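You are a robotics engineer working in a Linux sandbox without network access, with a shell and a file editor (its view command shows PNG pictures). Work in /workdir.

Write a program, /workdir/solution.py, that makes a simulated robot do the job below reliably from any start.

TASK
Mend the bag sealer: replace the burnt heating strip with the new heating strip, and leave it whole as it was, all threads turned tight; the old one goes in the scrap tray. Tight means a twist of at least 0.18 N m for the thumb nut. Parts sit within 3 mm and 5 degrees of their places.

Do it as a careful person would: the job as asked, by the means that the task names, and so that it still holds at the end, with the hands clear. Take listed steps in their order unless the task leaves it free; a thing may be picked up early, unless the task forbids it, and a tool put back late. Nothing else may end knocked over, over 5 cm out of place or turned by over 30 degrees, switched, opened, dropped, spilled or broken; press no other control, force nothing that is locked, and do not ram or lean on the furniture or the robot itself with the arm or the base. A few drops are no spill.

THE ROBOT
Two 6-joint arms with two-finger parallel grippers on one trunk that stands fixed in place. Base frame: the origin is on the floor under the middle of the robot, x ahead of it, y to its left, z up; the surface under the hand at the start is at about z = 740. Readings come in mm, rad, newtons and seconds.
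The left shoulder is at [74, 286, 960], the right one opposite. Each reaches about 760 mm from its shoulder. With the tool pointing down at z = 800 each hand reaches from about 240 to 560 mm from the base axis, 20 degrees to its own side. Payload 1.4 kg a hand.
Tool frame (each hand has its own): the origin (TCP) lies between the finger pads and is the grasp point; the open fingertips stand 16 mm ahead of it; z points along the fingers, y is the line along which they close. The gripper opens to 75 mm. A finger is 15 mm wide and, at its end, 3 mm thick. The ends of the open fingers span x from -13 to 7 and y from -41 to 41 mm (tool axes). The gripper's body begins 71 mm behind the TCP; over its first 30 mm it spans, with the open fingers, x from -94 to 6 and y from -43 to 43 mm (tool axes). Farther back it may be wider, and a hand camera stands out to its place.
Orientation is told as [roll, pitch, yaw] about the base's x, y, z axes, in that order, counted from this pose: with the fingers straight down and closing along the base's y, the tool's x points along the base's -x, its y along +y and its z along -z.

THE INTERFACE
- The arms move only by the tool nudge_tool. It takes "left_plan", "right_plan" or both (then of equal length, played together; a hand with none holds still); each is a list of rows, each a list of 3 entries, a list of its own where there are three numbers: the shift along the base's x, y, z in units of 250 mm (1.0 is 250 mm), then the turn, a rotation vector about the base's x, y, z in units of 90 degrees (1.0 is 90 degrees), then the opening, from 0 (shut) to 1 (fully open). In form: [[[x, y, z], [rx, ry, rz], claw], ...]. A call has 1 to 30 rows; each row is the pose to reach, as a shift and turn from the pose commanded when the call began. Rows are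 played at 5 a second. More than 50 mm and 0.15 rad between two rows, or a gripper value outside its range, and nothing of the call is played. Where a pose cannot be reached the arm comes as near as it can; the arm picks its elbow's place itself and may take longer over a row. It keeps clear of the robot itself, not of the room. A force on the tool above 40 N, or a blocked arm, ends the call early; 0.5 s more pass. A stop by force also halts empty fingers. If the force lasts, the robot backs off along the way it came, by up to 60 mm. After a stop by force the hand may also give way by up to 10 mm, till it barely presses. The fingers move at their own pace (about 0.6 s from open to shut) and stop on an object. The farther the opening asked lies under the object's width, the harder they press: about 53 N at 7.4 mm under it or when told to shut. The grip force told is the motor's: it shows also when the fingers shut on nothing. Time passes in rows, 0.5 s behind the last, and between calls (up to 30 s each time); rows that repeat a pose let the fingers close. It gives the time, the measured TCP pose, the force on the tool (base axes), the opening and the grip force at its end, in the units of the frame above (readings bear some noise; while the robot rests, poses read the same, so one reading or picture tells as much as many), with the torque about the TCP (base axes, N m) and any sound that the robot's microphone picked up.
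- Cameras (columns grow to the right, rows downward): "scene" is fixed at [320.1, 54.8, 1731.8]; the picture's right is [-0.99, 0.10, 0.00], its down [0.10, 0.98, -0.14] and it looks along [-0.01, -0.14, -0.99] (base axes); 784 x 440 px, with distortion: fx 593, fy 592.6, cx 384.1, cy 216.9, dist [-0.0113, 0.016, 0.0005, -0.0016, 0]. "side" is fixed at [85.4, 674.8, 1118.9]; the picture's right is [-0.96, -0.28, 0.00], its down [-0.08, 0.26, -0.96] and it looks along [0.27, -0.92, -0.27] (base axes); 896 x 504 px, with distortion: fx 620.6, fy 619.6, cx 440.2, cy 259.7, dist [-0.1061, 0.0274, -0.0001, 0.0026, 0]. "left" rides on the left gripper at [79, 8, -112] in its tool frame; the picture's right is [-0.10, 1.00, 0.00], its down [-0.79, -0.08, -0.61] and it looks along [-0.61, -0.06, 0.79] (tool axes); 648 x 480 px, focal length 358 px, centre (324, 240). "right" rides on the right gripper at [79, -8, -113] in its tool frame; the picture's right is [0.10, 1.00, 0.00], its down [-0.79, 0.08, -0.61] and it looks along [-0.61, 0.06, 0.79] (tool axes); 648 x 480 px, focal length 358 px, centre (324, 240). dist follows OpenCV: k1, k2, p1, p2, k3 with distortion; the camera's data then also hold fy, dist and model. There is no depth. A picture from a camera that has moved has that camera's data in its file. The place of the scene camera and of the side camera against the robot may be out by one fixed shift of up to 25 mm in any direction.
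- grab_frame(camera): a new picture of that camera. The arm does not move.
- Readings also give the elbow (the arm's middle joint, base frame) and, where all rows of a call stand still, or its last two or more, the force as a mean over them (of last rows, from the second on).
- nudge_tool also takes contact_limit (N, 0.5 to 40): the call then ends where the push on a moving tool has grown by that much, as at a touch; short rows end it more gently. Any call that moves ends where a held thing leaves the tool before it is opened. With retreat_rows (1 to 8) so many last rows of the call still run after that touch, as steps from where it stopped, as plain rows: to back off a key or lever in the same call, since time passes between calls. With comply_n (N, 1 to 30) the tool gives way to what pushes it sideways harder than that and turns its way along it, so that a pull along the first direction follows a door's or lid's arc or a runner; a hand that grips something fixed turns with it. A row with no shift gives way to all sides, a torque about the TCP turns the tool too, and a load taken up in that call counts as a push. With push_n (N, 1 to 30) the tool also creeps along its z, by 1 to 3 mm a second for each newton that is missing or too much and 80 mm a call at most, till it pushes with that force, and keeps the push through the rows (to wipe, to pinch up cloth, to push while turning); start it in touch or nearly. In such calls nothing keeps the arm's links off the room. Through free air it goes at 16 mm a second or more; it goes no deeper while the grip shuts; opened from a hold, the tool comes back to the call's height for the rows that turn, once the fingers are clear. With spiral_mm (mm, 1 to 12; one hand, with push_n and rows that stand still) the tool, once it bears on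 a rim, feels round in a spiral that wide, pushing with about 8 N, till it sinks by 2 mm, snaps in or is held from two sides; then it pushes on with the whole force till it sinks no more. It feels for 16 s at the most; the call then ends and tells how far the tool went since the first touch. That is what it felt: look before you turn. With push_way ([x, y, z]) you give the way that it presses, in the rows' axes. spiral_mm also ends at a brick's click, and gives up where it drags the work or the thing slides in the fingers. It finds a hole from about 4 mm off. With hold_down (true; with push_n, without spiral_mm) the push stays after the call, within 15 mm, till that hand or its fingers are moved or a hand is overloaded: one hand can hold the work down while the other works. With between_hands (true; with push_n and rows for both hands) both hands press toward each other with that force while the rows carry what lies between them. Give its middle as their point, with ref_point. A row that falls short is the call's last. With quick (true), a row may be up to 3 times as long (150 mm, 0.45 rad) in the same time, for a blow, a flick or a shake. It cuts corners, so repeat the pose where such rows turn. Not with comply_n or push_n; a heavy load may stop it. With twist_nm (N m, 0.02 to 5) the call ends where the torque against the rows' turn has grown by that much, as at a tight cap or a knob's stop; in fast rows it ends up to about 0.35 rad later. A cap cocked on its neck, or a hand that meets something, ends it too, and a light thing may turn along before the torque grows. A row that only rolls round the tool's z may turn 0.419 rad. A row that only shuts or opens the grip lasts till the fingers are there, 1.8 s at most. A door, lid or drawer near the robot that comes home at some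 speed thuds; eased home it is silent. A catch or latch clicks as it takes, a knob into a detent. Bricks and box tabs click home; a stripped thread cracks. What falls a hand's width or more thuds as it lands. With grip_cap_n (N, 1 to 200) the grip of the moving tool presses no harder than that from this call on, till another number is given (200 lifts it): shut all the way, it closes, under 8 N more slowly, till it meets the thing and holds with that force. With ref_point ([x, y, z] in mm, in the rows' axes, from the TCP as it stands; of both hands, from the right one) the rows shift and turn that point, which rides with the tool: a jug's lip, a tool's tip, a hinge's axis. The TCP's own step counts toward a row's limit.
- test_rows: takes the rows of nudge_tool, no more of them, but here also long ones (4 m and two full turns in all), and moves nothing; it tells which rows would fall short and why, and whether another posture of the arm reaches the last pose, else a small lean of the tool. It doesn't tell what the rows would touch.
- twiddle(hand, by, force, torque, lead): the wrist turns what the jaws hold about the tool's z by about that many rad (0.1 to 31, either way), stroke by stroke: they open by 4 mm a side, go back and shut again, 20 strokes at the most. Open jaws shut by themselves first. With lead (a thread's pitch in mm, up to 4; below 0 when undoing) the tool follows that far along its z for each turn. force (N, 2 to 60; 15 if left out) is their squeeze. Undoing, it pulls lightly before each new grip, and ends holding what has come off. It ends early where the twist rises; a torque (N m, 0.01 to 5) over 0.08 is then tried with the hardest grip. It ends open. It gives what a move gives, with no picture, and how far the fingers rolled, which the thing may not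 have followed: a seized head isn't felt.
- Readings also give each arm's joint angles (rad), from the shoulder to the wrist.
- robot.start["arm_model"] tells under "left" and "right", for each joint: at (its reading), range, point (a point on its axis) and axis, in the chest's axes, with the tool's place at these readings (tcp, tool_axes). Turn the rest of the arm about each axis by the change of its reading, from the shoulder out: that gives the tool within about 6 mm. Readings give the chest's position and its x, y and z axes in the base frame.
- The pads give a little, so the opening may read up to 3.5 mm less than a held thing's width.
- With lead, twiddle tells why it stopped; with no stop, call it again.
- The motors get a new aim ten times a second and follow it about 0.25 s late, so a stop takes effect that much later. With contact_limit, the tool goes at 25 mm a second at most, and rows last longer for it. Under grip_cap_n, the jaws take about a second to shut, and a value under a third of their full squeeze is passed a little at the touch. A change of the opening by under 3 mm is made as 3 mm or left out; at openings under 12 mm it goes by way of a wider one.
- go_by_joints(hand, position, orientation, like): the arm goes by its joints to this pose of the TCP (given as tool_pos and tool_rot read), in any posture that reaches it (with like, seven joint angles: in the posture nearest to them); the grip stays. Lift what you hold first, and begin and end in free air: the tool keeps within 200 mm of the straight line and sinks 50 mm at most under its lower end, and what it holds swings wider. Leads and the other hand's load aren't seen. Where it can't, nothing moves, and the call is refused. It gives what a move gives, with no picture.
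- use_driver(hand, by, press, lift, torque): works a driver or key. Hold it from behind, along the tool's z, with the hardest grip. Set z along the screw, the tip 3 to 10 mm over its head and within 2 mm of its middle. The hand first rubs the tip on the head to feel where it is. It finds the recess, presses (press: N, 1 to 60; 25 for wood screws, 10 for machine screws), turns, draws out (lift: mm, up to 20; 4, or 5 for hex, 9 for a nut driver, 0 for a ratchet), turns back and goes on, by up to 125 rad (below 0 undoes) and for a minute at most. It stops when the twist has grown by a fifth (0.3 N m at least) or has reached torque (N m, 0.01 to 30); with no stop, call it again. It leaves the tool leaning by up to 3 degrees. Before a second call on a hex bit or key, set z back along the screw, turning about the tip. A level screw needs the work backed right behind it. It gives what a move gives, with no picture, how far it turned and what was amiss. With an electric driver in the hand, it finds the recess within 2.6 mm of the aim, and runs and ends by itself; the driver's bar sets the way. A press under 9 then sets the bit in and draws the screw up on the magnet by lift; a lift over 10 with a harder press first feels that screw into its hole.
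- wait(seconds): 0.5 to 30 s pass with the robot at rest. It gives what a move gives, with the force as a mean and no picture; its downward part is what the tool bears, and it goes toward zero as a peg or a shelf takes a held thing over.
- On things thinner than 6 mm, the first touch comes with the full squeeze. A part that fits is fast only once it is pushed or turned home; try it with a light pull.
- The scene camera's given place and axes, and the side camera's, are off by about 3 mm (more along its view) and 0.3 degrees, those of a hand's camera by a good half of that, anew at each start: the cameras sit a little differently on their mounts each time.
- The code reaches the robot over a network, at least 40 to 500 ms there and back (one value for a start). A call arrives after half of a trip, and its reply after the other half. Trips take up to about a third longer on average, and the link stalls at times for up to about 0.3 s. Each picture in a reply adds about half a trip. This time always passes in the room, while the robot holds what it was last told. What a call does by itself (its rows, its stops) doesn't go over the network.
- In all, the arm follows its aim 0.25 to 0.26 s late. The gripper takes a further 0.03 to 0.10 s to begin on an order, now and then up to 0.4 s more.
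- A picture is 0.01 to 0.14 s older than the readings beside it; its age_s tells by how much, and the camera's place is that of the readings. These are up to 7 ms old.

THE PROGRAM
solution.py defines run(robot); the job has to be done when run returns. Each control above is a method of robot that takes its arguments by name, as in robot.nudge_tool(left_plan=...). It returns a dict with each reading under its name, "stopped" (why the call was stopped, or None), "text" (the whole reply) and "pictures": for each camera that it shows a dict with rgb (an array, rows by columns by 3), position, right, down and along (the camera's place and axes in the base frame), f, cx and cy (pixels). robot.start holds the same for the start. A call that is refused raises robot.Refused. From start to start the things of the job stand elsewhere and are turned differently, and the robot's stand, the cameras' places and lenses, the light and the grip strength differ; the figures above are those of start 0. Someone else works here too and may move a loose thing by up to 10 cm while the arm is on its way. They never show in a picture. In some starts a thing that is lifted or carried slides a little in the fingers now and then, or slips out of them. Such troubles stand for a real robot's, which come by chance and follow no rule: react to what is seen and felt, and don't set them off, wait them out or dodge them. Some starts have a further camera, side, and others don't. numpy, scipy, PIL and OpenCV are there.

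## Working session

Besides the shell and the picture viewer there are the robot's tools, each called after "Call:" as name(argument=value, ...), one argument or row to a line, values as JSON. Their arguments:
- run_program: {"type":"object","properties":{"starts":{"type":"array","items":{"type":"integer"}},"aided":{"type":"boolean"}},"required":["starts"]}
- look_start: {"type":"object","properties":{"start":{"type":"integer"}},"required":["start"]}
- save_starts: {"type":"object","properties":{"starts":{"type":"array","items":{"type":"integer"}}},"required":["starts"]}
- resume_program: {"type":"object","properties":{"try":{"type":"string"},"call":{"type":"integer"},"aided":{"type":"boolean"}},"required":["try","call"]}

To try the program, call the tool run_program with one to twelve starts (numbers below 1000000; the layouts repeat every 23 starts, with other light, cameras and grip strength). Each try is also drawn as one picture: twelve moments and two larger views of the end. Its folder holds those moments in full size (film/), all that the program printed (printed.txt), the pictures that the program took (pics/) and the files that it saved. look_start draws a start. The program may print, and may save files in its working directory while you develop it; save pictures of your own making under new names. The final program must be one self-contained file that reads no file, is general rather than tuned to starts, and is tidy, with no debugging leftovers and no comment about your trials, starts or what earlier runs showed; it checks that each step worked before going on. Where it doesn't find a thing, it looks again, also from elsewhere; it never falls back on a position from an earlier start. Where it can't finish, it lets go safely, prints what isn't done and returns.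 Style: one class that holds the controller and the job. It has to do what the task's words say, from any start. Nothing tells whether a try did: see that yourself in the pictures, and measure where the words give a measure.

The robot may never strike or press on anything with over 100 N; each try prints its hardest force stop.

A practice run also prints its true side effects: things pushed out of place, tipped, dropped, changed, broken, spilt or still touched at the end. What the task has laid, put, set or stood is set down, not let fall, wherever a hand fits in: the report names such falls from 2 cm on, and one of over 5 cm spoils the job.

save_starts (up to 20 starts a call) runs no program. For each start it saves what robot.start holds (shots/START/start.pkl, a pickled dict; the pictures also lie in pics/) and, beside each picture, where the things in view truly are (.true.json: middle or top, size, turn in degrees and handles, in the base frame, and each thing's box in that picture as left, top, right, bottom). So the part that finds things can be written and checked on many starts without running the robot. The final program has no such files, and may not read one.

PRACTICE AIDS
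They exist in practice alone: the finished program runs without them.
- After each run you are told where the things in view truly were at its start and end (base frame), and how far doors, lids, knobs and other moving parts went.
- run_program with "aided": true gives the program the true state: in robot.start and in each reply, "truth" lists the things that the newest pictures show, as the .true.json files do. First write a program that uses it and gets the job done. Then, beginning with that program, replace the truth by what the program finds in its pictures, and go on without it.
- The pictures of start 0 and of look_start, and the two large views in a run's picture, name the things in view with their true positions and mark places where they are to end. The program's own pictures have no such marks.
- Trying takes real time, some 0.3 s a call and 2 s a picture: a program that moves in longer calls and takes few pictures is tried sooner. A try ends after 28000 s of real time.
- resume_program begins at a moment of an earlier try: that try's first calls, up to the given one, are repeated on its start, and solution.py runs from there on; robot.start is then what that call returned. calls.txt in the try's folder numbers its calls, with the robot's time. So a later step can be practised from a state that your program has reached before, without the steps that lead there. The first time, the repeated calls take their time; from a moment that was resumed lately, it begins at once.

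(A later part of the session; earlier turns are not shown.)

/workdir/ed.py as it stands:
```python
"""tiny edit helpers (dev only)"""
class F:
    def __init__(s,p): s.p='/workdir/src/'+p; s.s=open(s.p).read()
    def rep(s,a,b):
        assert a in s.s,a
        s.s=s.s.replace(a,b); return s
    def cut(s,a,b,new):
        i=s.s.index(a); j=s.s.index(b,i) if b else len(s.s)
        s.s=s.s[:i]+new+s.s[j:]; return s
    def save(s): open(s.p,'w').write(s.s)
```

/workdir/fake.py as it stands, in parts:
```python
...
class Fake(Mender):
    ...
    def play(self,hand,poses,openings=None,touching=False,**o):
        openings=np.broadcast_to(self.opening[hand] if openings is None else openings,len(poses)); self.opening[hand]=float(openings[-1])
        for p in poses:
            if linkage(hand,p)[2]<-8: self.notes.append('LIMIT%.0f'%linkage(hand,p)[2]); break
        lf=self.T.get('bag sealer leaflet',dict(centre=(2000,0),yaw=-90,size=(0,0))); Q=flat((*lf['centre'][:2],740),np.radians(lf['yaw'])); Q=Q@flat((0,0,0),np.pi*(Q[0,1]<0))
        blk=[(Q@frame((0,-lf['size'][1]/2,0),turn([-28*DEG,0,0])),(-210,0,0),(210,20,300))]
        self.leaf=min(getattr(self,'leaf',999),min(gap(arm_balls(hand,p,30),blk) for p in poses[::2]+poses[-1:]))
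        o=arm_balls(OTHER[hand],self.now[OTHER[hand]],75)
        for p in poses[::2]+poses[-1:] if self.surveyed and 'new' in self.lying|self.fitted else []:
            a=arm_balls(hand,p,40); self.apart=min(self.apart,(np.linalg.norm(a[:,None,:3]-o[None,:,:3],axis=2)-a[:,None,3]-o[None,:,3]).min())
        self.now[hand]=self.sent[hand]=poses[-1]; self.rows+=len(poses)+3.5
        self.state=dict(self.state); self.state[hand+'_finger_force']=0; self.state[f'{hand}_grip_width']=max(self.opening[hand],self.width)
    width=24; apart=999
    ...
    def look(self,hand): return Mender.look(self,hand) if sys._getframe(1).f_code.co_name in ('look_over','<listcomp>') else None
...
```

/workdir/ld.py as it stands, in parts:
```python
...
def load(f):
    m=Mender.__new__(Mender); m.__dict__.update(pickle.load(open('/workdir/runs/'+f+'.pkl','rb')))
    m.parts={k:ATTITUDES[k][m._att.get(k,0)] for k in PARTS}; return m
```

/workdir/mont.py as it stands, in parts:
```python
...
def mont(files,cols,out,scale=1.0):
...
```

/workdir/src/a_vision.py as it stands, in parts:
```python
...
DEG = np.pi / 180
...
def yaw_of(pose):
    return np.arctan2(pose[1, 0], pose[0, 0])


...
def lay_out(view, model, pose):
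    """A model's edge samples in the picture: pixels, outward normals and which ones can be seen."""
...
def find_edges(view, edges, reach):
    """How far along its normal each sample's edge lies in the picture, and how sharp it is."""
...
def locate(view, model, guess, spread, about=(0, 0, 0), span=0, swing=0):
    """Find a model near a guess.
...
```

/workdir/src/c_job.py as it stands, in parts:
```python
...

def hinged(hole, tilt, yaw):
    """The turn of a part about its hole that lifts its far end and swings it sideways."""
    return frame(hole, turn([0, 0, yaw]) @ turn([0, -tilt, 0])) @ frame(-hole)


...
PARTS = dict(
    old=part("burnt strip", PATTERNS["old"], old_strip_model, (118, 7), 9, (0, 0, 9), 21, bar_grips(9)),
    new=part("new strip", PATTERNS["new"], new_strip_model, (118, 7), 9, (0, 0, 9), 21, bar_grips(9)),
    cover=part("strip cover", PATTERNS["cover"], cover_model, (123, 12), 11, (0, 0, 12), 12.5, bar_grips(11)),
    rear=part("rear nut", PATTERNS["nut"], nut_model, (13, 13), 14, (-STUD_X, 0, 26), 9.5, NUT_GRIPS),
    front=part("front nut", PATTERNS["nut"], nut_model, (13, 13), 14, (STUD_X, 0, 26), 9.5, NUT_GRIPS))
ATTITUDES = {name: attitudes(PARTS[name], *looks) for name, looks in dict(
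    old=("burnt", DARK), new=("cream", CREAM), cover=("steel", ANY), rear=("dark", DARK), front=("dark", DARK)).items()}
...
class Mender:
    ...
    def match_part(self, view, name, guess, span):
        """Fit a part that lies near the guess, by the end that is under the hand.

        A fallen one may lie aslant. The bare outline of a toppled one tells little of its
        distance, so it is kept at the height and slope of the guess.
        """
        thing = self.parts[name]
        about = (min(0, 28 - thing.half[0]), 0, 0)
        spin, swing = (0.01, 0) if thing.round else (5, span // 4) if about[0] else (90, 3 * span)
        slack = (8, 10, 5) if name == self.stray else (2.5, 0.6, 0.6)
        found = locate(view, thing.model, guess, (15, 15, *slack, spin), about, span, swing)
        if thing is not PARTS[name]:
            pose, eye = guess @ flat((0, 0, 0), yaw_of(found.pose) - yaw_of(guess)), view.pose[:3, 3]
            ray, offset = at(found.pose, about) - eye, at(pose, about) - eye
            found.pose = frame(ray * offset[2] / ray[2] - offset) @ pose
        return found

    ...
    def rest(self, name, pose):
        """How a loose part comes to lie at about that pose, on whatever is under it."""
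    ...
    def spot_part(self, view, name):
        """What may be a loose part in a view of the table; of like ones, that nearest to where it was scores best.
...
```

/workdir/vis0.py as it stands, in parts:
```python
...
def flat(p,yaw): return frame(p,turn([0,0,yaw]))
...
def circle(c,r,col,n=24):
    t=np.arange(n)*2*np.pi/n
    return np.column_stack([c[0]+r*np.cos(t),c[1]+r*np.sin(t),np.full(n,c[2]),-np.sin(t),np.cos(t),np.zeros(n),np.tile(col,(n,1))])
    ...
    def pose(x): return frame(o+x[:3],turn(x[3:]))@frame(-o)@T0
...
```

```bash
cd /workdir && sed -n '491,594p' runs/087_start227/log.txt | grep -v "CHECKPOINT\|> regroup" | sed -e "s/shift.*'rear': '/rear /" -e 's/ sd \[.*//' | cut -c1-210
```

```text
 703.4 #324 > screw_on rear
 703.4 #324 > plan_turning rear
 703.4 #324    plan right lean 15.0 -77.06 52.94
 703.4 #324 > fetch rear
 703.4 #324 > approach rear
 708.6 #325   nudge r n20 d[-178.6 -371.5  -87.2] r[ -9.4  12.1 -37.7]  -> [354.1, -424.5, 796.6] F[-0.9, 0.0, 0.3] M[0.0, 0.01, 0.01] w48.7 0N 
 708.6 #326   locate 86 nut_model span 8 share 0.9 vis 1.0 chg [ 0.3   0.4  -1.44 -0.11 -0.08  0.  ]
 709.9 #327   nudge r n3 d[ -0.8   0.9 -16.4] r[ 0.3  0.4 -0.1]  -> [353.2, -424.0, 779.1] F[0.4, -0.1, -0.5] M[-0.01, 0.01, 0.01] w48.7 0N 
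 711.7 #328   nudge r n6 d[  0.1   0.2 -18.9] r[0.1 0.1 0. ] {'contact_limit': 15} -> [353.5, -423.6, 769.4] F[-2.1, -0.4, 9.1] M[0.24, 0.02, 0.02] w48.7 0N 
 712.9 #329   nudge r n3 d[ 0.  -0.  -8.2] r[-0.  0.  0.] {'contact_limit': 15} -> [353.5, -423.8, 768.3] F[-4.7, -1.4, 16.3] M[0.45, 0.06, 0.08] w48.7 0N 
 712.9 #329 !! SETBACK approach the fingers don't get around the rear nut
 714.3 #330   nudge r n3 d[ 0.1 -0.  -0. ] r[-0. -0. -0.]  -> [356.6, -426.3, 768.6] F[-3.6, -0.3, 14.5] M[0.44, 0.08, 0.07] w58.7 0N 
 716.1 #331   nudge r n6 d[ 3.  -2.5 44.8] r[-0.1 -0.6 -0.5]  -> [353.8, -425.0, 793.4] F[0.0, 0.3, -0.1] M[-0.01, 0.0, 0.06] w58.7 0N 
 716.1 #332   locate 87 sealer_model span 10 share 0.77 vis 0.29 chg [-2.1   1.27 -0.94  0.06  0.01 -0.42]
 716.1 #332   locate 88 sealer_model span 10 share 0.44 vis 0.29 chg [ 5.54  1.37 -3.74  0.01 -0.01 -4.3 ]
 716.1 #332   locate 89 sealer_model span 10 share 0.35 vis 0.28 chg [ 4.25  6.2  13.11 -0.   -0.06  6.3 ]
 716.1 #332 > find_things
 719.1 #333   nudge r n8 d[-108.8   88.5  201.1] r[ -2.1  14.2 -15.7]  -> [246.3, -336.9, 994.6] F[-1.0, 0.4, -1.2] M[-0.02, -0.01, 0.01] w58.7 0N 
 719.1 #336   locate 90 sealer_model span 10 share 0.76 vis 0.29 chg [-1.89  1.71  0.28  0.06  0.01 -0.43]
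 719.1 #336   locate 91 old_strip_model span 6 share 0.79 vis 1.0 chg [-3.34 -0.31 -0.02  0.01 -0.01 -0.8 ]
 719.1 #336   locate 92 old_strip_model span 6 share 0.51 vis 1.0 chg [-1.04 -1.08  0.02  0.01  0.    3.17]
 719.1 #336   locate 93 old_strip_model span 6 share 0.37 vis 1.0 chg [ 1.33 -0.56  0.02  0.01  0.   -0.78]
 719.1 #336   locate 94 nut_model span 6 share 0.73 vis 0.29 chg [  3.89 -12.53   0.07  -0.    -0.     0.  ]
 719.1 #336   locate 95 nut_model span 6 share 0.46 vis 0.74 chg [-1.81  1.94 -0.01 -0.   -0.   -0.  ]
 719.1 #336   locate 96 nut_model span 6 share 0.2 vis 0.51 chg [ 4.96 -0.07  0.06  0.   -0.   -0.  ]
 719.1 #336   locate 97 nut_model span 6 share 0.22 vis 0.28 chg [-5.61 -0.48 -0.03 -0.    0.   -0.  ]
 719.1 #336   locate 98 nut_model span 6 share 0.87 vis 1.0 chg [ 1.97 -0.99 -0.09 -0.   -0.    0.  ]
 719.1 #336    rear [ 345.  -425.   753.9] [-0. -0.  0.]'}
 719.1 #336 > screw_on rear
 719.1 #336 > plan_turning rear
 719.1 #336    plan right lean 15.0 -77.06 52.94
 719.1 #336 > fetch rear
 719.1 #336 > approach rear
 725.8 #337   nudge r n8 d[ 106.1  -88.7 -204. ] r[  4.4 -13.3  36.1]  -> [352.2, -425.4, 792.5] F[0.5, 0.5, 0.3] M[0.01, 0.01, 0.01] w48.7 0N 
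 725.8 #338   locate 99 nut_model span 8 share 0.87 vis 1.0 chg [ 0.13 -0.26 -1.54  0.02 -0.08  0.  ]
 727.2 #339   nudge r n3 d[  0.5  -0.3 -12.7] r[-0.   0.   0.2]  -> [354.6, -426.5, 781.0] F[0.4, -0.5, 0.5] M[0.03, 0.0, 0.03] w48.7 0N 
 728.2 #340   nudge r n2 d[-1.   0.4 -0.6] r[0.1 0.2 0.3]  -> [352.6, -425.8, 779.4] F[0.0, -0.5, -0.5] M[0.03, 0.04, -0.04] w48.7 0N 
 730.0 #341   nudge r n6 d[  0.2  -0.  -19.3] r[ 0.   0.2 -0.1] {'contact_limit': 15} -> [353.9, -426.0, 760.8] F[0.8, 0.7, -0.6] M[-0.03, -0.01, -0.04] w48.7 0N 
 731.3 #342   nudge r n3 d[ 0.1 -0.  -0. ] r[-0. -0. -0.]  -> [352.9, -425.1, 760.4] F[0.2, -0.6, -0.1] M[0.03, 0.0, -0.01] w24.2 56N 
 731.3 #342 > lift
 733.7 #343   nudge r n9 d[-0.1  0.8 28.7] r[0.3 0.2 0.1]  -> [352.2, -424.2, 786.5] F[0.6, 0.0, -0.7] M[0.01, -0.04, 0.01] w24.2 56N 
 733.7 #343 > start_nut rear
 734.9 #344   nudge r n22 d[151.7 174.  123.2] r[ -0.6   0.2 -30.4]  -> [352.1, -424.0, 849.1] F[-0.2, -0.3, -0.8] M[0.01, -0.03, 0.01] w0.0 39N ['stopped in row 3 (right hand): the held thing left the tool; th
 734.9 #344 !! SETBACK start_nut the rear nut slipped out of the fingers
 736.3 #345   nudge r n3 d[ 0.1 -0.  -0. ] r[-0. -0. -0.]  -> [352.1, -423.8, 848.8] F[0.3, -0.3, -1.0] M[0.01, -0.01, -0.02] w10.0 0N 
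 737.7 #346   nudge r n4 d[-0.4  0.4 28.1] r[-0.  0. -0.]  -> [350.8, -422.9, 875.5] F[-0.1, 1.2, 0.7] M[0.0, 0.02, -0.01] w10.0 0N 
 737.7 #347   locate 100 sealer_model span 10 share 0.74 vis 0.29 chg [-4.08  3.44  0.25  0.04  0.01 -0.44]
 737.7 #347   locate 101 sealer_model span 10 share 0.44 vis 0.29 chg [-5.78  2.09  1.11  0.01 -0.02 -4.35]
 737.7 #347   locate 102 sealer_model span 10 share 0.62 vis 0.28 chg [-11.04   2.97  -4.85   0.01  -0.     3.59]
 737.7 #347 > find_things
 740.6 #348   nudge r n7 d[-105.5   86.4  119.2] r[ -5.3  12.8 -36.4]  -> [245.9, -336.8, 994.2] F[-1.4, -0.4, -0.7] M[-0.01, -0.02, 0.0] w10.0 0N 
 740.6 #351   locate 103 sealer_model span 10 share 0.76 vis 0.29 chg [-4.7   2.75 -1.09  0.06  0.   -0.44]
 740.6 #351   locate 104 old_strip_model span 6 share 0.81 vis 1.0 chg [-0.76  0.05 -0.02  0.01 -0.01 -0.85]
 740.6 #351   locate 105 old_strip_model span 6 share 0.43 vis 1.0 chg [0.3  0.71 0.02 0.01 0.   1.32]
 740.6 #351   locate 106 nut_model span 6 share 0.29 vis 0.26 chg [ 0.14 -0.81 -0.    0.    0.   -0.  ]
 740.6 #351   locate 107 nut_model span 6 share 0.44 vis 1.0 chg [ 1.53 -0.1   0.01  0.   -0.    0.  ]
 740.6 #351   locate 108 contour_model span 6 share 0.57 vis 0.81 chg [ 0.27 -1.94  0.01 -0.   -0.    0.08]
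 740.6 #351   locate 109 contour_model span 6 share 0.54 vis 0.65 chg [ 1.69 -2.5   0.01 -0.    0.    0.04]
 740.6 #351   locate 110 contour_model span 6 share 0.17 vis 0.76 chg [ 1.82  1.16  0.    0.   -0.    0.06]
 740.6 #351   locate 111 contour_model span 6 share 0.6 vis 1.0 chg [-0.86 -1.41  0.   -0.    0.   -0.04]
 740.6 #351   locate 112 contour_model span 6 share 0.54 vis 0.81 chg [-2.34  0.14 -0.01  0.   -0.   -0.03]
 740.6 #351   locate 113 contour_model span 6 share 0.48 vis 0.35 chg [-2.32 -0.17 -0.01 -0.    0.    0.08]
 740.6 #351   locate 114 contour_model span 6 share 0.5 vis 1.0 chg [-1.2   1.51 -0.01  0.   -0.    0.08]
 740.6 #351    rear [ 338.8 -400.4  766. ] [-0.  -0.   0.1]'}
 740.6 #351    STRAY rear (7.0, 13) [ 338.8 -400.4  766. ] [-0.  -0.   0.1] truth []
 747.6 #353   nudge l n7 d[  54.7 -145.   -44.5] r[  2.7 -20.1 -34.5]  -> [281.3, 252.1, 948.0] F[-0.5, 1.0, 0.6] M[-0.05, 0.01, -0.04] w75.0 0N 
 749.5 #355   nudge l n6 d[   6.4 -164.5   -0.7] r[  0.1  -0.2 -31.4]  -> [288.8, 88.5, 948.3] F[-0.2, 1.2, 0.1] M[0.02, 0.03, 0.0] w75.0 0N 
 751.9 #357   nudge l n8 d[135.  168.1  -1. ] r[ 0.   0.2 35.6]  -> [424.5, 257.3, 946.8] F[-0.1, -0.4, 0.2] M[-0.03, 0.01, 0.02] w75.0 0N 
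 753.8 #359   nudge l n6 d[   3.2 -167.1    0.4] r[ -0.1   0.2 -22.7]  -> [426.4, 89.7, 947.2] F[-0.8, -0.1, -0.3] M[-0.02, 0.0, -0.02] w75.0 0N 
 756.0 #361   nudge l n6 d[ -24.1 -157.    -0.2] r[  0.2   0.1 -17.5]  -> [403.2, -67.5, 948.8] F[-1.4, 2.0, -2.1] M[-0.05, 0.0, 0.01] w75.0 0N 
 759.9 #363   nudge l n16 d[-174.7  466.5   45.1] r[ 3.9 20.7 70.3]  -> [228.8, 398.1, 991.7] F[0.0, -0.1, 0.4] M[0.03, -0.01, -0.01] w75.0 0N 
 761.7 #364   nudge r n6 d[ 31.6 -80.9 -42.2] r[ -4.9 -19.8 -29.4]  -> [277.8, -417.6, 953.8] F[-0.3, 0.8, 0.3] M[0.01, 0.0, 0.05] w75.0 0N 
 763.9 #366   nudge r n7 d[ 16.2 174.2  -1.7] r[ 0.6 -0.1 41.9]  -> [292.3, -244.7, 952.2] F[-0.3, 0.0, 0.3] M[0.01, 0.01, -0.03] w75.0 0N 
 765.8 #368   nudge r n6 d[ -3.1 173.7  -1.4] r[-0.2 -0.2 31.7]  -> [290.7, -71.7, 952.4] F[-0.7, -0.6, 0.0] M[0.01, -0.01, 0.01] w75.0 0N 
 768.2 #370   nudge r n8 d[ 143.6 -169.7   -2.4] r[ -0.2   0.4 -35.9]  -> [433.6, -240.2, 949.2] F[-0.5, 0.5, -0.4] M[0.03, -0.03, 0.01] w75.0 0N 
 770.1 #372   nudge r n6 d[ -4.1 170.4  -0. ] r[ 0.   0.1 22.7]  -> [430.1, -69.8, 949.7] F[-0.9, -0.3, -0.9] M[-0.01, 0.01, 0.01] w75.0 0N 
 772.1 #374   nudge r n6 d[-36.  158.6  -2. ] r[ 0.1  0.1 17.8]  -> [395.3, 89.6, 948.7] F[1.1, 1.0, 0.3] M[0.01, -0.04, -0.01] w75.0 0N 
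 772.1 #375 > recover
 772.1 #375 > drag_out rear
 772.1 #375 > way_to_hook rear
 772.1 #375 > examine rear
 773.8 #376   nudge r n3 d[-0.  0. -0.] r[ 0. -0. -0.]  -> [395.2, 90.4, 948.1] F[-0.7, 0.0, 0.0] M[0.01, -0.03, -0.04] w49.0 0N 
 777.7 #377   nudge r n16 d[ -47.9 -487.9 -132.2] r[  1.6  -4.5 -47.9]  -> [347.0, -400.3, 816.2] F[0.1, 0.7, 0.4] M[0.03, 0.02, 0.02] w49.0 0N 
 777.7 #378   locate 115 nut_model span 30 share 0.22 vis 1.0 chg [ 10.31 -25.91  -4.65   2.34   1.33   0.  ]
 777.7 #378   locate 116 contour_model span 30 share 0.69 vis 1.0 chg [ 10.86 -24.52 -11.18  -0.     0.26 -25.84]
 777.7 #378   locate 117 contour_model span 30 share 0.54 vis 1.0 chg [  9.2  -25.99  -3.24  16.34  -2.29  -0.  ]
 777.7 #378    EXAMINED rear (7.0, 13) 26.0  [ 337.6 -423.8  766. ] [  0.    0.  -25.8]
 777.7 #378 > way_to_roll rear
 777.7 #378    roll ('right', '[ 334.6 -422.4  764.7] [180.   25.  154.2]', '[ 397.5 -447.5  760.6] [   0.   55. -135.]') cpu 0.89
 777.7 #378 > approach rear
 783.1 #379   nudge r n3 d[ 0.1 -0.   0. ] r[-0. -0. -0.]  -> [345.7, -399.9, 815.6] F[-0.6, 0.7, -0.8] M[0.02, 0.0, -0.03] w37.0 0N 
 784.7 #380   nudge r n5 d[  1.2 -20.6 -20.1] r[  0.8  -0.4 -25.9]  -> [348.0, -419.3, 795.5] F[-0.5, 0.8, 0.1] M[0.01, 0.0, 0.02] w37.0 0N 
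 784.7 #381   locate 118 contour_model span 8 share 0.42 vis 1.0 chg [ 0.62 -1.55 -1.91 -1.63  1.83  5.5 ]
 784.7 #381   locate 119 contour_model span 30 share 0.42 vis 1.0 chg [ 0.26 -2.56 -1.95  1.8   0.56  2.73]
 784.7 #381 !! SETBACK approach the rear nut isn't where it was
```

```bash
cd /workdir && cat mont.py; cd runs/087_start227 && python - <<'EOF'
import cv2,numpy as np
ims=[cv2.imread('fit%03d.jpg'%k) for k in (86,99,116,118)]
cv2.imwrite('/workdir/v/m227.png',np.vstack([np.hstack(ims[:2]),np.hstack(ims[2:])]))
EOF
ls pics | sed -n 1,200p | tail -75 | tr '\n' ' '
```

```text
import sys,cv2,numpy as np
def mont(files,cols,out,scale=1.0):
    ims=[cv2.imread(f) if isinstance(f,str) else f for f in files]
    h=max(i.shape[0] for i in ims); w=max(i.shape[1] for i in ims)
    rows=(len(ims)+cols-1)//cols
    M=np.zeros((rows*h,cols*w,3),np.uint8)
    for k,i in enumerate(ims):
        M[k//cols*h:k//cols*h+i.shape[0],k%cols*w:k%cols*w+i.shape[1]]=i
    if scale!=1: M=cv2.resize(M,None,fx=scale,fy=scale,interpolation=cv2.INTER_AREA if scale<1 else cv2.INTER_CUBIC)
    cv2.imwrite(out,M)
if __name__=='__main__':
    mont(sys.argv[4:],int(sys.argv[2]),sys.argv[1],float(sys.argv[3]))
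404_left.png 406_left.json 406_left.png 408_left.json 408_left.png 410_left.json 410_left.png 413_right.json 413_right.png 415_right.json 415_right.png 417_right.json 417_right.png 419_right.json 419_right.png 421_right.json 421_right.png 423_right.json 423_right.png 426_right.json 426_right.png 429_right.json 429_right.png 433_scene.json 433_scene.png 435_scene.json 435_scene.png 436_left.json 436_left.png 437_right.json 437_right.png 438_scene.json 438_scene.png 440_left.json 440_left.png 442_left.json 442_left.png 444_left.json 444_left.png 446_left.json 446_left.png 448_left.json 448_left.png 451_right.json 451_right.png 453_right.json 453_right.png 455_right.json 455_right.png 457_right.json 457_right.png 459_right.json 459_right.png 461_right.json 461_right.png 464_right.json 464_right.png 465_scene.json 465_scene.png 467_scene.json 467_scene.png 468_left.json 468_left.png 469_right.json 469_right.png 470_scene.json 470_scene.png 472_left.json 472_left.png 474_left.json 474_left.png 476_left.json 476_left.png 478_left.json 478_left.png 
```

View /workdir/v/m227.png

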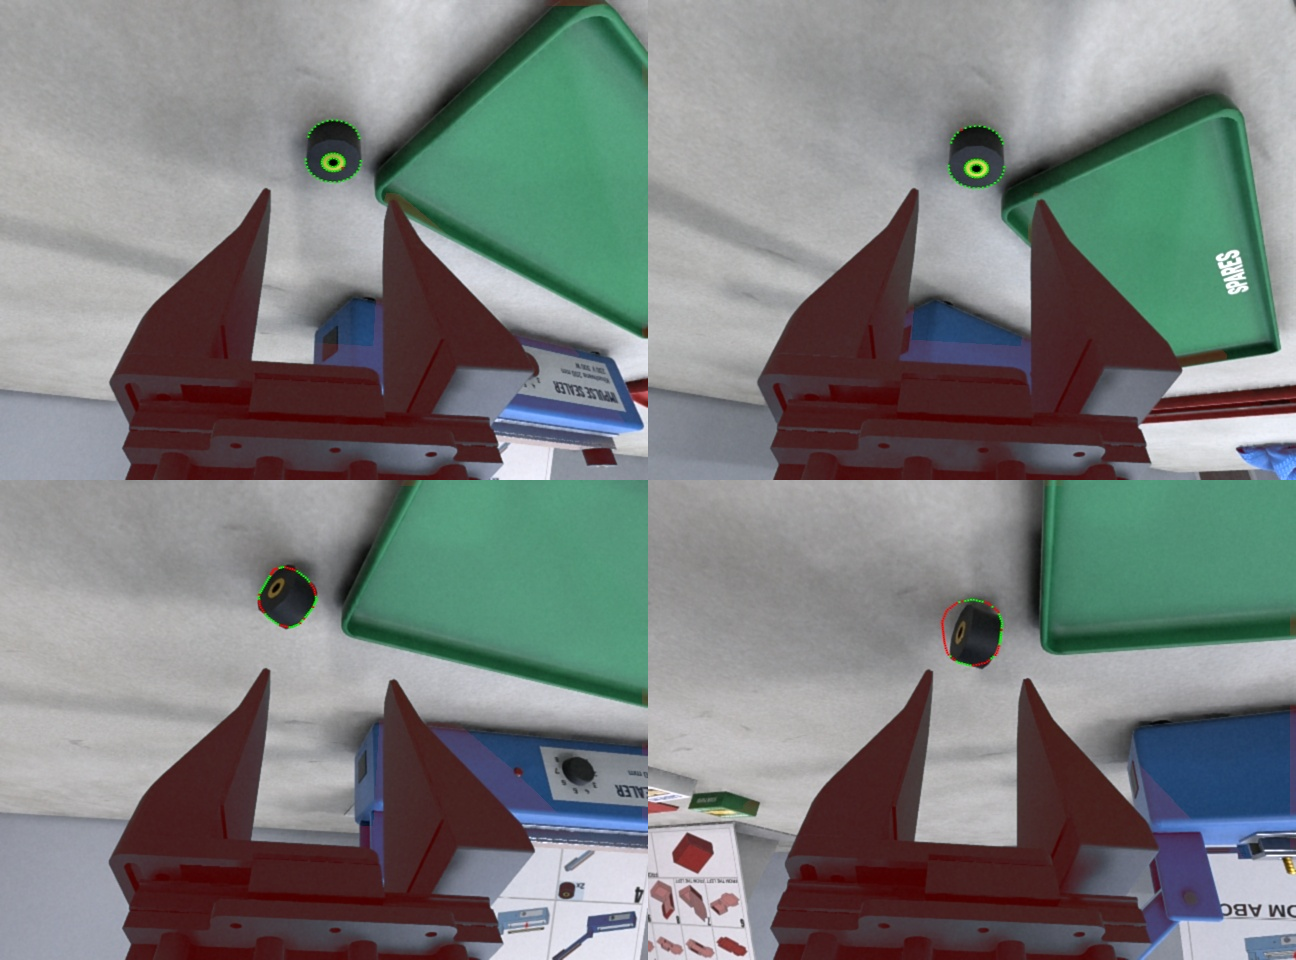

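```bash
cd /workdir && sed -n '/^def lay_out/,$p' src/a_vision.py; sed -n '/^def contour_model/,/^def /p;/^def nut_model/,/^def /p;/^def drum/,/^def /p' src/a_vision.py; cat t41.py
```

```text
def lay_out(view, model, pose):
    """A model's edge samples in the picture: pixels, outward normals and which ones can be seen."""
    groups = model(at(inv(pose), view.pose[:3, 3]))
    edges = np.vstack([group for group, _ in groups])
    points = at(pose, edges[:, :3])
    pixels = project(view, points)
    along = project(view, points + 0.5 * edges[:, 3:6] @ pose[:3, :3].T) - pixels
    normal = along[:, ::-1] * (-1, 1) / (np.linalg.norm(along, axis=1, keepdims=True) + 1e-9)
    bulge = normal * edges[:, 10:] * view.focal[0] / np.maximum(at(inv(view.pose), points)[:, 2:], 1.0)
    pixels, first, free = pixels + bulge, 0, []
    for group, hulls in groups:
        mask = shade(view, [at(pose, hull) for hull in hulls])
        free.append(~covered(mask, pixels[None, first:first + len(group)], False)[0])
        first += len(group)
    return SimpleNamespace(points=edges[:, :3], colours=edges[:, 6:10], pixels=pixels, normal=normal, bulge=bulge,
                           free=np.concatenate(free), ends=abs(edges[:, 3]) < 0.9)


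def contrast(drop, weights):
    """How strongly an edge of some colour shows in a drop of the tones across it."""
    return (drop * weights).sum(-1) if weights.any() else abs(drop).max(-1)


def balance(found, shown, ends):
    """The share of the visible edges that were found, the long ones and the ends counting alike."""
    return sum((found * shown * kind).sum(-1) / ((shown * kind).sum(-1) + 3) for kind in (ends, ~ends)) / 2


def hunt(view, model, guess, span, swing, about):
    """The best few places of a model on a grid of shifts and turns in its own plane."""
    edges = lay_out(view, model, guess)
    step = max(1.2, np.linalg.norm(at(guess, about) - view.pose[:3, 3]) / view.focal[0] * 3, span / 20)
    shifts = np.arange(-(span // step), span // step + 1) * step
    grid = np.array([(x, y, 0) for x in shifts for y in shifts])
    soft = cv2.GaussianBlur(view.tones, (0, 0), 1.3)
    slopes = [cv2.Sobel(soft, cv2.CV_32F, *order, scale=1 / 8) for order in ((1, 0), (0, 1))]
    tried = []
    for yaw in np.arange(-swing, swing + 0.1, 1.0) * DEG:
        pose = guess @ frame(about, turn([0, 0, yaw])) @ frame(-about)
        pixels = project(view, at(pose, edges.points + grid[:, None])) + edges.bulge
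        drop = -sum(sample(slope, pixels) * edges.normal[:, k, None] for k, slope in enumerate(slopes))
        shown = edges.free & ~covered(view.blind, pixels)
        scores = balance(ramp(contrast(drop, edges.colours), 1, 6), shown, edges.ends)
        tried += [(scores[i], pose @ frame(grid[i])) for i in np.argsort(-scores)[:12]]
    return distinct(tried, about, 3)


def find_edges(view, edges, reach):
    """How far along its normal each sample's edge lies in the picture, and how sharp it is."""
    steps = np.arange(-reach - 1.5, reach + 1.6, 0.5)
    across = edges.pixels[:, None] + edges.normal[:, None] * steps[:, None]
    along = edges.normal[:, None, ::-1] * (1, -1)
    profile = sum(sample(view.tones, across + k * along, how=cv2.INTER_CUBIC) for k in (-1, 0, 1)) / 3
    fall, steps = contrast(profile[:, :-2] - profile[:, 2:], edges.colours[:, None]), steps[1:-1]
    peak = 1 + np.argmax((fall * np.exp(-0.3 * (steps / reach) ** 2))[:, 1:-1], axis=1)
    before, top, after = (fall[np.arange(len(peak)), peak + k] for k in (-1, 0, 1))
    offset = steps[peak] + 0.25 * np.clip((before - after) / np.minimum(before - 2 * top + after, -1e-6), -2, 2)
    return offset, np.where(top >= np.maximum(before, after) - 0.3, top, 0)


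def fit(view, model, guess, spread, about, start, reaches=(6, 4, 3, 2, 2)):
    """Move a model from start till its edges lie on the picture's, held to guess as spread says."""
    def moved(change):
        return guess @ frame(about + change[:3], turn(change[3:])) @ frame(-about)

    def across(change):
        return (project(view, at(moved(change), edges.points)) * edges.normal).sum(1)

    spread = np.array(spread) * (1, 1, 1, DEG, DEG, DEG)
    change = twist(frame(-about) @ inv(guess) @ start @ frame(about))
    for reach in reaches:
        edges = lay_out(view, model, moved(change))
        offset, sharp = find_edges(view, edges, reach)
        shown = edges.free & ~covered(view.blind, edges.pixels[None])[0]
        now = across(change)
        slopes = np.column_stack([(across(change + 1e-4 * e) - now) / 1e-4 for e in np.eye(6)])
        for softness in (0.6, 0.3, 0.2, 0.2):
            miss = across(change) - now - offset
            weight = shown * ramp(sharp, 3, 10) / (1 + (miss / (softness * reach)) ** 2) ** 2 / (0.3 * reach) ** 2
            stiffness = slopes.T @ (slopes * weight[:, None]) + np.diag(spread ** -2)
            change = change - np.linalg.solve(stiffness, slopes.T @ (weight * miss) + change / spread ** 2)
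    good = shown & (sharp > 4) & (abs(miss) < 0.9)
    return SimpleNamespace(pose=moved(change), doubt=np.linalg.inv(stiffness),
                           share=balance(good, shown, edges.ends), visible=shown.mean())


def locate(view, model, guess, spread, about=(0, 0, 0), span=0, swing=0):
    """Find a model near a guess.

    spread: how far the guess may be off along and about its own axes (mm and degrees, turning
    about the given point); span and swing: how far to search for it in its plane.
    """
    about = np.array(about, float)
    starts = [guess] + (hunt(view, model, guess, span, swing, about) if span else [])
    return max((fit(view, model, guess, spread, about, start) for start in starts), key=lambda found: found.share)
def drum(x, radius, zs):
    return np.array([(x + radius * np.cos(a), radius * np.sin(a), z)
                     for a in np.arange(12) * 30 * DEG for z in zs])


# ---------------------------------------------------------------- pictures

def make_view(picture):
def nut_model(eye):
    return [(np.vstack([ring(0, 0.4, 5.3, BRASS), ring(0, 0.4, 2.6, DARK, 12),
                        silhouette(ring(0, 0, 12.7, DARK, 36), eye, 14)]), [])]


def new_strip_model(eye):
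def contour_model(corners, colour):
    """The bare outline of a convex body."""
    def model(eye):
        rays = (corners - eye)[:, :2] / np.maximum(eye[2] - corners[:, 2:], 1.0)
        path = corners[cv2.convexHull(rays.astype(np.float32), returnPoints=False)[:, 0]]
        return [(np.vstack([line(start, end, colour, max(1.3, np.linalg.norm(end - start) / 80))
                            for start, end in zip(path, np.roll(path, -1, axis=0))]), [])]
    return model


def sealer_model(bar, nuts, untouched):
"""false matches of a fallen part in saved overviews (true places hidden)"""
import sys, re
from fake import *
from t40 import pp
def cases():
    out=[]
    for lg in sorted(glob.glob('runs/0[5-7]*_start*/log.txt')):
        seen=set()
        for n in re.findall(r'CHECKPOINT regroup (\d+)',open(lg).read()):
            f=lg[:-7]+f'ck{n}.pkl'
            try: d=pickle.load(open(f,'rb'))
            except Exception: continue
            key=tuple(sorted(d['fitted']))
            if key in seen or not d['surveyed']: continue
            seen.add(key); out.append(f)
    return out
def load(f):
    m=Mender.__new__(Mender); m.__dict__.update(pickle.load(open(f,'rb'))); m.parts={k:ATTITUDES[k][m._att[k]] for k in PARTS}; return m
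if __name__=='__main__':
    cs=cases(); k,n=int(sys.argv[1]),int(sys.argv[2]); res=[]
    for f in cs[k::n]:
        m=load(f); m.searched=[]
        for name in ('cover','new','old','front'):
            if name not in m.lying: continue
            m.stray=name; m.last={}
            for x in m.spot_part(m.overviews[0],name):
                att=[a is x.thing for a in ATTITUDES[name]].index(True); share=x.score-0.3*(att==0)+0.12*np.log(10)
                loc=inv(m.sealer())@x.pose
                res.append((f,name,att,share,loc[:3,3],np.degrees(wrap(2*yaw_of(loc))/2),x.pose,tuple(sorted(m.fitted))))
    pickle.dump(res,open(f'/tmp/fm{k}.pkl','wb')); print(len(cs),len(res))
```

```bash
cd /workdir && cat ld.py; grep -n "grab_frame" runs/087_start227/calls.txt | awk -F'[ :]+' '{print}' | sed -n 1,3p; sed -n '/^def make_view/,/^def /p' src/a_vision.py; grep -c grab runs/087_start227/calls.txt; sed -n '376,382p' runs/087_start227/calls.txt | cut -c1-200; grep -n "> examine" -A4 runs/087_start227/log.txt | grep "nut_model" | cut -c1-60
```

```text
"""load a checkpoint into a Mender without robot (dev only)"""
import pickle, numpy as np, sys
from types import SimpleNamespace as NS
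src=''.join(open('/workdir/src/'+f).read() for f in ('a_vision.py','b_arm.py','c_job.py','d_run.py'))
G={}; exec(compile(src,'sol','exec'),G); globals().update(G)
np.set_printoptions(suppress=True,linewidth=200,precision=1)
def load(f):
    m=Mender.__new__(Mender); m.__dict__.update(pickle.load(open('/workdir/runs/'+f+'.pkl','rb')))
    m.parts={k:ATTITUDES[k][m._att.get(k,0)] for k in PARTS}; return m
3:3 5.1 s grab_frame
5:5 7.8 s grab_frame
6:6 8.0 s grab_frame
def make_view(picture):
    """A picture with its colour cast and brightness evened out, and its camera."""
    rgb = np.asarray(picture["rgb"], np.float32)
    some = rgb[::4, ::4].reshape(-1, 3)
    some = some[(np.ptp(some, axis=1) < 0.25 * some.max(1)) & (some.max(1) < 245)]
    grey = np.median(some[some.sum(1) >= np.median(some.sum(1))], axis=0)
    rgb = cv2.GaussianBlur(rgb * (160 / grey).astype(np.float32), (0, 0), 0.7)
    axes = np.column_stack([picture["right"], picture["down"], picture["along"]])
    return SimpleNamespace(
        rgb=rgb, tones=np.dstack([rgb, rgb.max(-1)]),
        pose=frame(picture["position"], Rotation.from_matrix(axes).as_matrix()),
        focal=np.array([picture["f"], picture.get("fy", picture["f"])]),
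        centre=np.array([picture["cx"], picture["cy"]]) - 0.5,
        dist=picture.get("dist"),
        blind=np.pad(np.zeros(np.subtract(rgb.shape[:2], 12), np.uint8), 6, constant_values=1))


def project(view, points):
178
376 773.8 s nudge_tool
377 777.7 s nudge_tool
378 777.7 s grab_frame
379 783.1 s nudge_tool
380 784.7 s nudge_tool
381 784.8 s grab_frame
382 788.9 s nudge_tool
583- 777.7 #378   locate 115 nut_model span 30 share 0.22 vi
640- 829.4 #415   locate 137 nut_model span 30 share 0.25 vi
903- 997.4 #531   locate 310 nut_model span 30 share 0.2 vis
1054-1089.7 #590   locate 419 nut_model span 30 share 0.2 vi
```

```bash
cd /workdir && ls runs/087_start227/pics | head -12 | tr '\n' ' '; ls runs/087_start227/pics | wc -l; cat runs/087_start227/pics/$(ls runs/087_start227/pics | grep right.json | sed -n 20p); cat > pv.py <<'EOF'
"""views from a run's pictures (dev only)"""
from ld import *
import glob, json, re
from PIL import Image
def picture(run, call):
    grabs=[int(l.split()[0]) for l in open(f'/workdir/runs/{run}/calls.txt') if 'grab_frame' in l]
    files=sorted(glob.glob(f'/workdir/runs/{run}/pics/*.png'))
    return grabs, files
EOF
python -c "
from pv import *
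g,f=picture('087_start227',0); print(len(g),len(f)); print(g[:10],[x[-14:] for x in f[:14]]); print(g[-3:],f[-3:])"
```

```text
000_left.json 000_left.png 000_right.json 000_right.png 000_scene.json 000_scene.png 000_side.json 000_side.png 004_scene.json 004_scene.png 006_left.json 006_left.png 364
{"position": [527.4, -320.5, 956.2], "right": [-0.9994, 0.003, -0.0345], "down": [-0.021, 0.7396, 0.6728], "along": [0.0275, 0.6731, -0.739], "f": 358.2, "cx": 324.0, "cy": 240.0, "age_s": 0.099}178 182
[3, 5, 6, 7, 8, 9, 11, 13, 16, 18] ['s/000_left.png', '/000_right.png', '/000_scene.png', 's/000_side.png', '/004_scene.png', 's/006_left.png', '/007_right.png', '/008_scene.png', 's/009_left.png', '/010_right.png', 's/012_left.png', 's/015_left.png', '/019_right.png', '/021_right.png']
[585, 587, 590] ['/workdir/runs/087_start227/pics/634_right.png', '/workdir/runs/087_start227/pics/636_right.png', '/workdir/runs/087_start227/pics/639_right.png']
```

```bash
cd /workdir && cat > pv.py <<'EOF'
"""views from a run's pictures (dev only)"""
from ld import *
import glob, json, re
from PIL import Image
def picture(run, call):
    grabs=[int(l.split()[0]) for l in open(f'/workdir/runs/{run}/calls.txt') if 'grab_frame' in l]
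    files=[f for f in sorted(glob.glob(f'/workdir/runs/{run}/pics/*.png')) if '/000_' not in f]
    f=files[grabs.index(call)-len(grabs)]; p=json.load(open(f[:-4]+'.json')); p['rgb']=np.array(Image.open(f).convert('RGB'))
    return f.split('_')[-1][:-4], p
def hand_view(m, run, call, width):
    hand,p=picture(run,call); m.robot=NS(grab_frame=lambda camera: dict(pictures={camera:p})); m.state={hand+'_grip_width':width}
    return m.look(hand)
def draw(view, model, pose, z=3):
    e=lay_out(view,model,pose); o,sh=find_edges(view,e,2); c=e.pixels.mean(0).astype(int); x0,y0=np.maximum(c-50,0)
    im=cv2.resize(np.clip(view.rgb[y0:y0+100,x0:x0+100,::-1]*1.3,0,255).astype('u1'),(100*z,100*z),interpolation=cv2.INTER_CUBIC)
    for p,g in zip(e.pixels,(sh>4)&(abs(o)<0.9)): cv2.circle(im,(int((p[0]-x0+.5)*z),int((p[1]-y0+.5)*z)),1,(0,255,0) if g else (0,0,255),-1)
    return im
EOF
cat > t52.py <<'EOF'
from pv import *
import time
from mont import mont
run='087_start227'; ims=[]
for ck,call,w in ((375,378,49),(375,381,37),(528,531,49),(587,590,49)):
    m=load(f'{run}/ck{ck}'); v=hand_view(m,run,call,w); name='rear'; thing=m.parts[name]=ATTITUDES[name][1]
    g=m.rest(name,flat((342,-424,766),0)); res=[]
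    t=time.process_time()
    for yaw in range(0,180,15):
        f=locate(v,thing.model,g@flat((0,0,0),yaw*DEG),(15,15,8,10,5,90),(0,0,0),30,6)
        res.append((f.share,f))
        print('%d:%.2f/%.0f/z%.0f'%(yaw,f.share,np.degrees(yaw_of(f.pose))%180,f.pose[2,3]),end=' ')
    print('cpu',time.process_time()-t)
    f=max(res,key=lambda e:e[0])[1]; print(f.pose[:3,3],f.pose[:3,:3].round(2).tolist()); ims.append(draw(v,thing.model,f.pose))
mont(ims,4,'v/a.png')
EOF
python t52.py
```

```text
0:0.52/158/z756 15:0.81/45/z764 30:0.78/44/z763 45:0.78/44/z763 60:0.76/44/z763 75:0.78/44/z763 90:0.33/85/z767 105:0.41/127/z763 120:0.49/141/z758 135:0.67/155/z755 150:0.66/155/z755 165:0.66/156/z755 cpu 3.084747379
[ 341.7 -425.   763.7] [[0.71, -0.7, 0.06], [0.71, 0.71, -0.04], [-0.01, 0.07, 1.0]]
0:0.41/158/z764 15:0.78/44/z764 30:0.78/44/z764 45:0.78/44/z764 60:0.78/44/z764 75:0.35/63/z767 90:0.31/98/z766 105:0.23/96/z768 120:0.32/141/z756 135:0.39/145/z756 150:0.42/145/z757 165:0.43/157/z764 cpu 2.9892238690000004
[ 339.8 -425.1  764.2] [[0.72, -0.7, -0.02], [0.7, 0.72, 0.04], [-0.01, -0.04, 1.0]]
0:0.41/163/z762 15:0.80/44/z764 30:0.80/44/z764 45:0.80/44/z764 60:0.80/44/z764 75:0.28/66/z760 90:0.26/87/z767 105:0.27/127/z769 120:0.45/147/z756 135:0.60/152/z754 150:0.42/155/z758 165:0.41/163/z762 cpu 3.0527922000000007
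[ 339.9 -424.6  763.6] [[0.72, -0.69, -0.03], [0.69, 0.72, 0.04], [-0.01, -0.05, 1.0]]
0:0.24/18/z770 15:0.87/44/z763 30:0.91/44/z764 45:0.91/44/z764 60:0.91/44/z764 75:0.80/58/z762 90:0.50/59/z763 105:0.17/121/z763 120:0.35/144/z762 135:0.38/144/z762 150:0.38/144/z762 165:0.31/169/z765 cpu 2.956870749
[ 339.6 -423.7  763.8] [[0.72, -0.69, -0.05], [0.69, 0.72, 0.08], [-0.02, -0.09, 1.0]]
```

View /workdir/v/a.png

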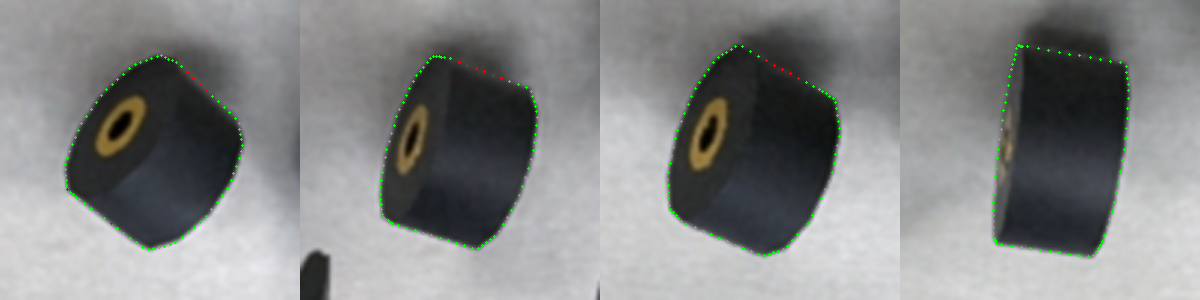

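```bash
cd /workdir && cat > /tmp/e7.py <<'EOF'
import sys; sys.path.insert(0,'/workdir')
from ed import F
F('c_job.py').rep('''        spin, swing = (0.01, 0) if thing.round else (5, span // 4) if about[0] else (90, 3 * span)
        slack = (8, 10, 5) if name == self.stray else (2.5, 0.6, 0.6)
        found = locate(view, thing.model, guess, (15, 15, *slack, spin), about, span, swing)
''','''        slack = (8, 10, 5) if name == self.stray else (2.5, 0.6, 0.6)
        found = locate_part(view, thing, guess, (15, 15, *slack, 5), about, span, span // 4)
''').rep('''def hinged(hole''','''def locate_part(view, thing, guess, spread, about, span, swing):
    """As locate. A flat nut has no turn to tell; one on its side has another outline at each, so several are tried."""
    if thing.half[0] > 20:
        return locate(view, thing.model, guess, spread, about, span, swing)
    yaws, spin = ([0], 0.01) if thing.round else (np.arange(0, 180, 36) * DEG, 90)
    return max((locate(view, thing.model, guess @ flat((0, 0, 0), yaw), (*spread[:5], spin), about, span)
                for yaw in yaws), key=lambda found: found.share)


def hinged(hole''').save()
EOF
python /tmp/e7.py; cat > t53.py <<'EOF'
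from pv import *
import time
run='087_start227'
m=load(f'{run}/ck375'); name='rear'; m.lying.pop(name); m.last[name]=flat((345,-424,820),0); m.searched=[]
orig=G['locate']
for variant in (0,1):
    if variant:
        def loc(view,model,guess,spread,about=(0,0,0),span=0,swing=0):
            if model is ATTITUDES[name][1].model:
                return max((orig(view,model,guess@flat((0,0,0),y*DEG),(*spread[:5],90),about,span) for y in range(0,180,36)),key=lambda f:f.share)
            return orig(view,model,guess,spread,about,span,swing)
        G['locate']=loc
    for k,v in enumerate(m.overviews):
        t=time.process_time(); ms=m.spot_part(v,name)
        print(variant,k,'%.1fs'%(time.process_time()-t),' '.join('[%d %.0f,%.0f,%.0f s%.2f]'%([a is x.thing for a in ATTITUDES[name]].index(True),*x.pose[:3,3],x.score-0.3*(x.thing is PARTS[name])+0.12*np.log(10+np.linalg.norm((x.pose-m.last[name])[:2,3]))) for x in ms))
EOF
python t53.py | cut -c1-330
```

```text
0 0 1.3s [1 339,-400,766 s0.57] [1 484,-56,766 s0.54] [1 519,-266,855 s0.60]
0 1 1.2s 
0 2 1.1s [1 339,-427,766 s0.52]
0 3 1.2s [1 340,-400,766 s0.58] [1 484,-62,766 s0.50] [1 520,-269,855 s0.72] [2 521,-273,843 s0.61]
0 4 1.3s [1 511,154,779 s0.53]
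0 5 1.2s 
0 6 1.2s 
0 7 1.1s 
0 8 1.3s [1 349,-379,779 s0.36]
0 9 1.3s [1 210,-594,766 s0.40]
0 10 1.3s [1 548,-129,855 s0.52]
0 11 1.3s 
0 12 1.3s 
0 13 1.0s 
0 14 1.2s 
1 0 1.6s [1 347,-400,766 s0.59] [1 493,-48,766 s0.49] [1 230,326,766 s0.36] [1 520,-268,855 s0.69]
1 1 1.7s [1 508,159,770 s0.56] [1 333,217,770 s0.49] [1 475,170,770 s0.50]
1 2 1.5s [1 341,-425,766 s0.75] [1 213,-589,766 s0.47]
1 3 1.5s [1 341,-400,766 s0.66] [1 491,-62,766 s0.61] [1 521,-267,855 s0.79] [2 521,-273,843 s0.61]
1 4 1.7s [1 511,156,779 s0.65] [1 353,209,779 s0.59]
1 5 1.7s [1 232,-327,766 s0.43] [1 225,14,766 s0.45]
1 6 1.5s 
1 7 1.5s 
1 8 1.8s [1 347,-426,766 s0.53] [1 344,-380,780 s0.49] [1 516,-250,841 s0.39]
1 9 1.7s [1 339,-426,766 s0.65] [1 210,-582,766 s0.56] [1 210,-593,766 s0.45]
1 10 2.2s [1 559,-115,841 s0.37]
1 11 2.0s [1 221,-8,766 s0.43]
1 12 1.9s 
1 13 1.5s 
1 14 1.7s [1 533,136,770 s0.38] [1 354,197,770 s0.44] [1 441,167,770 s0.35]
```

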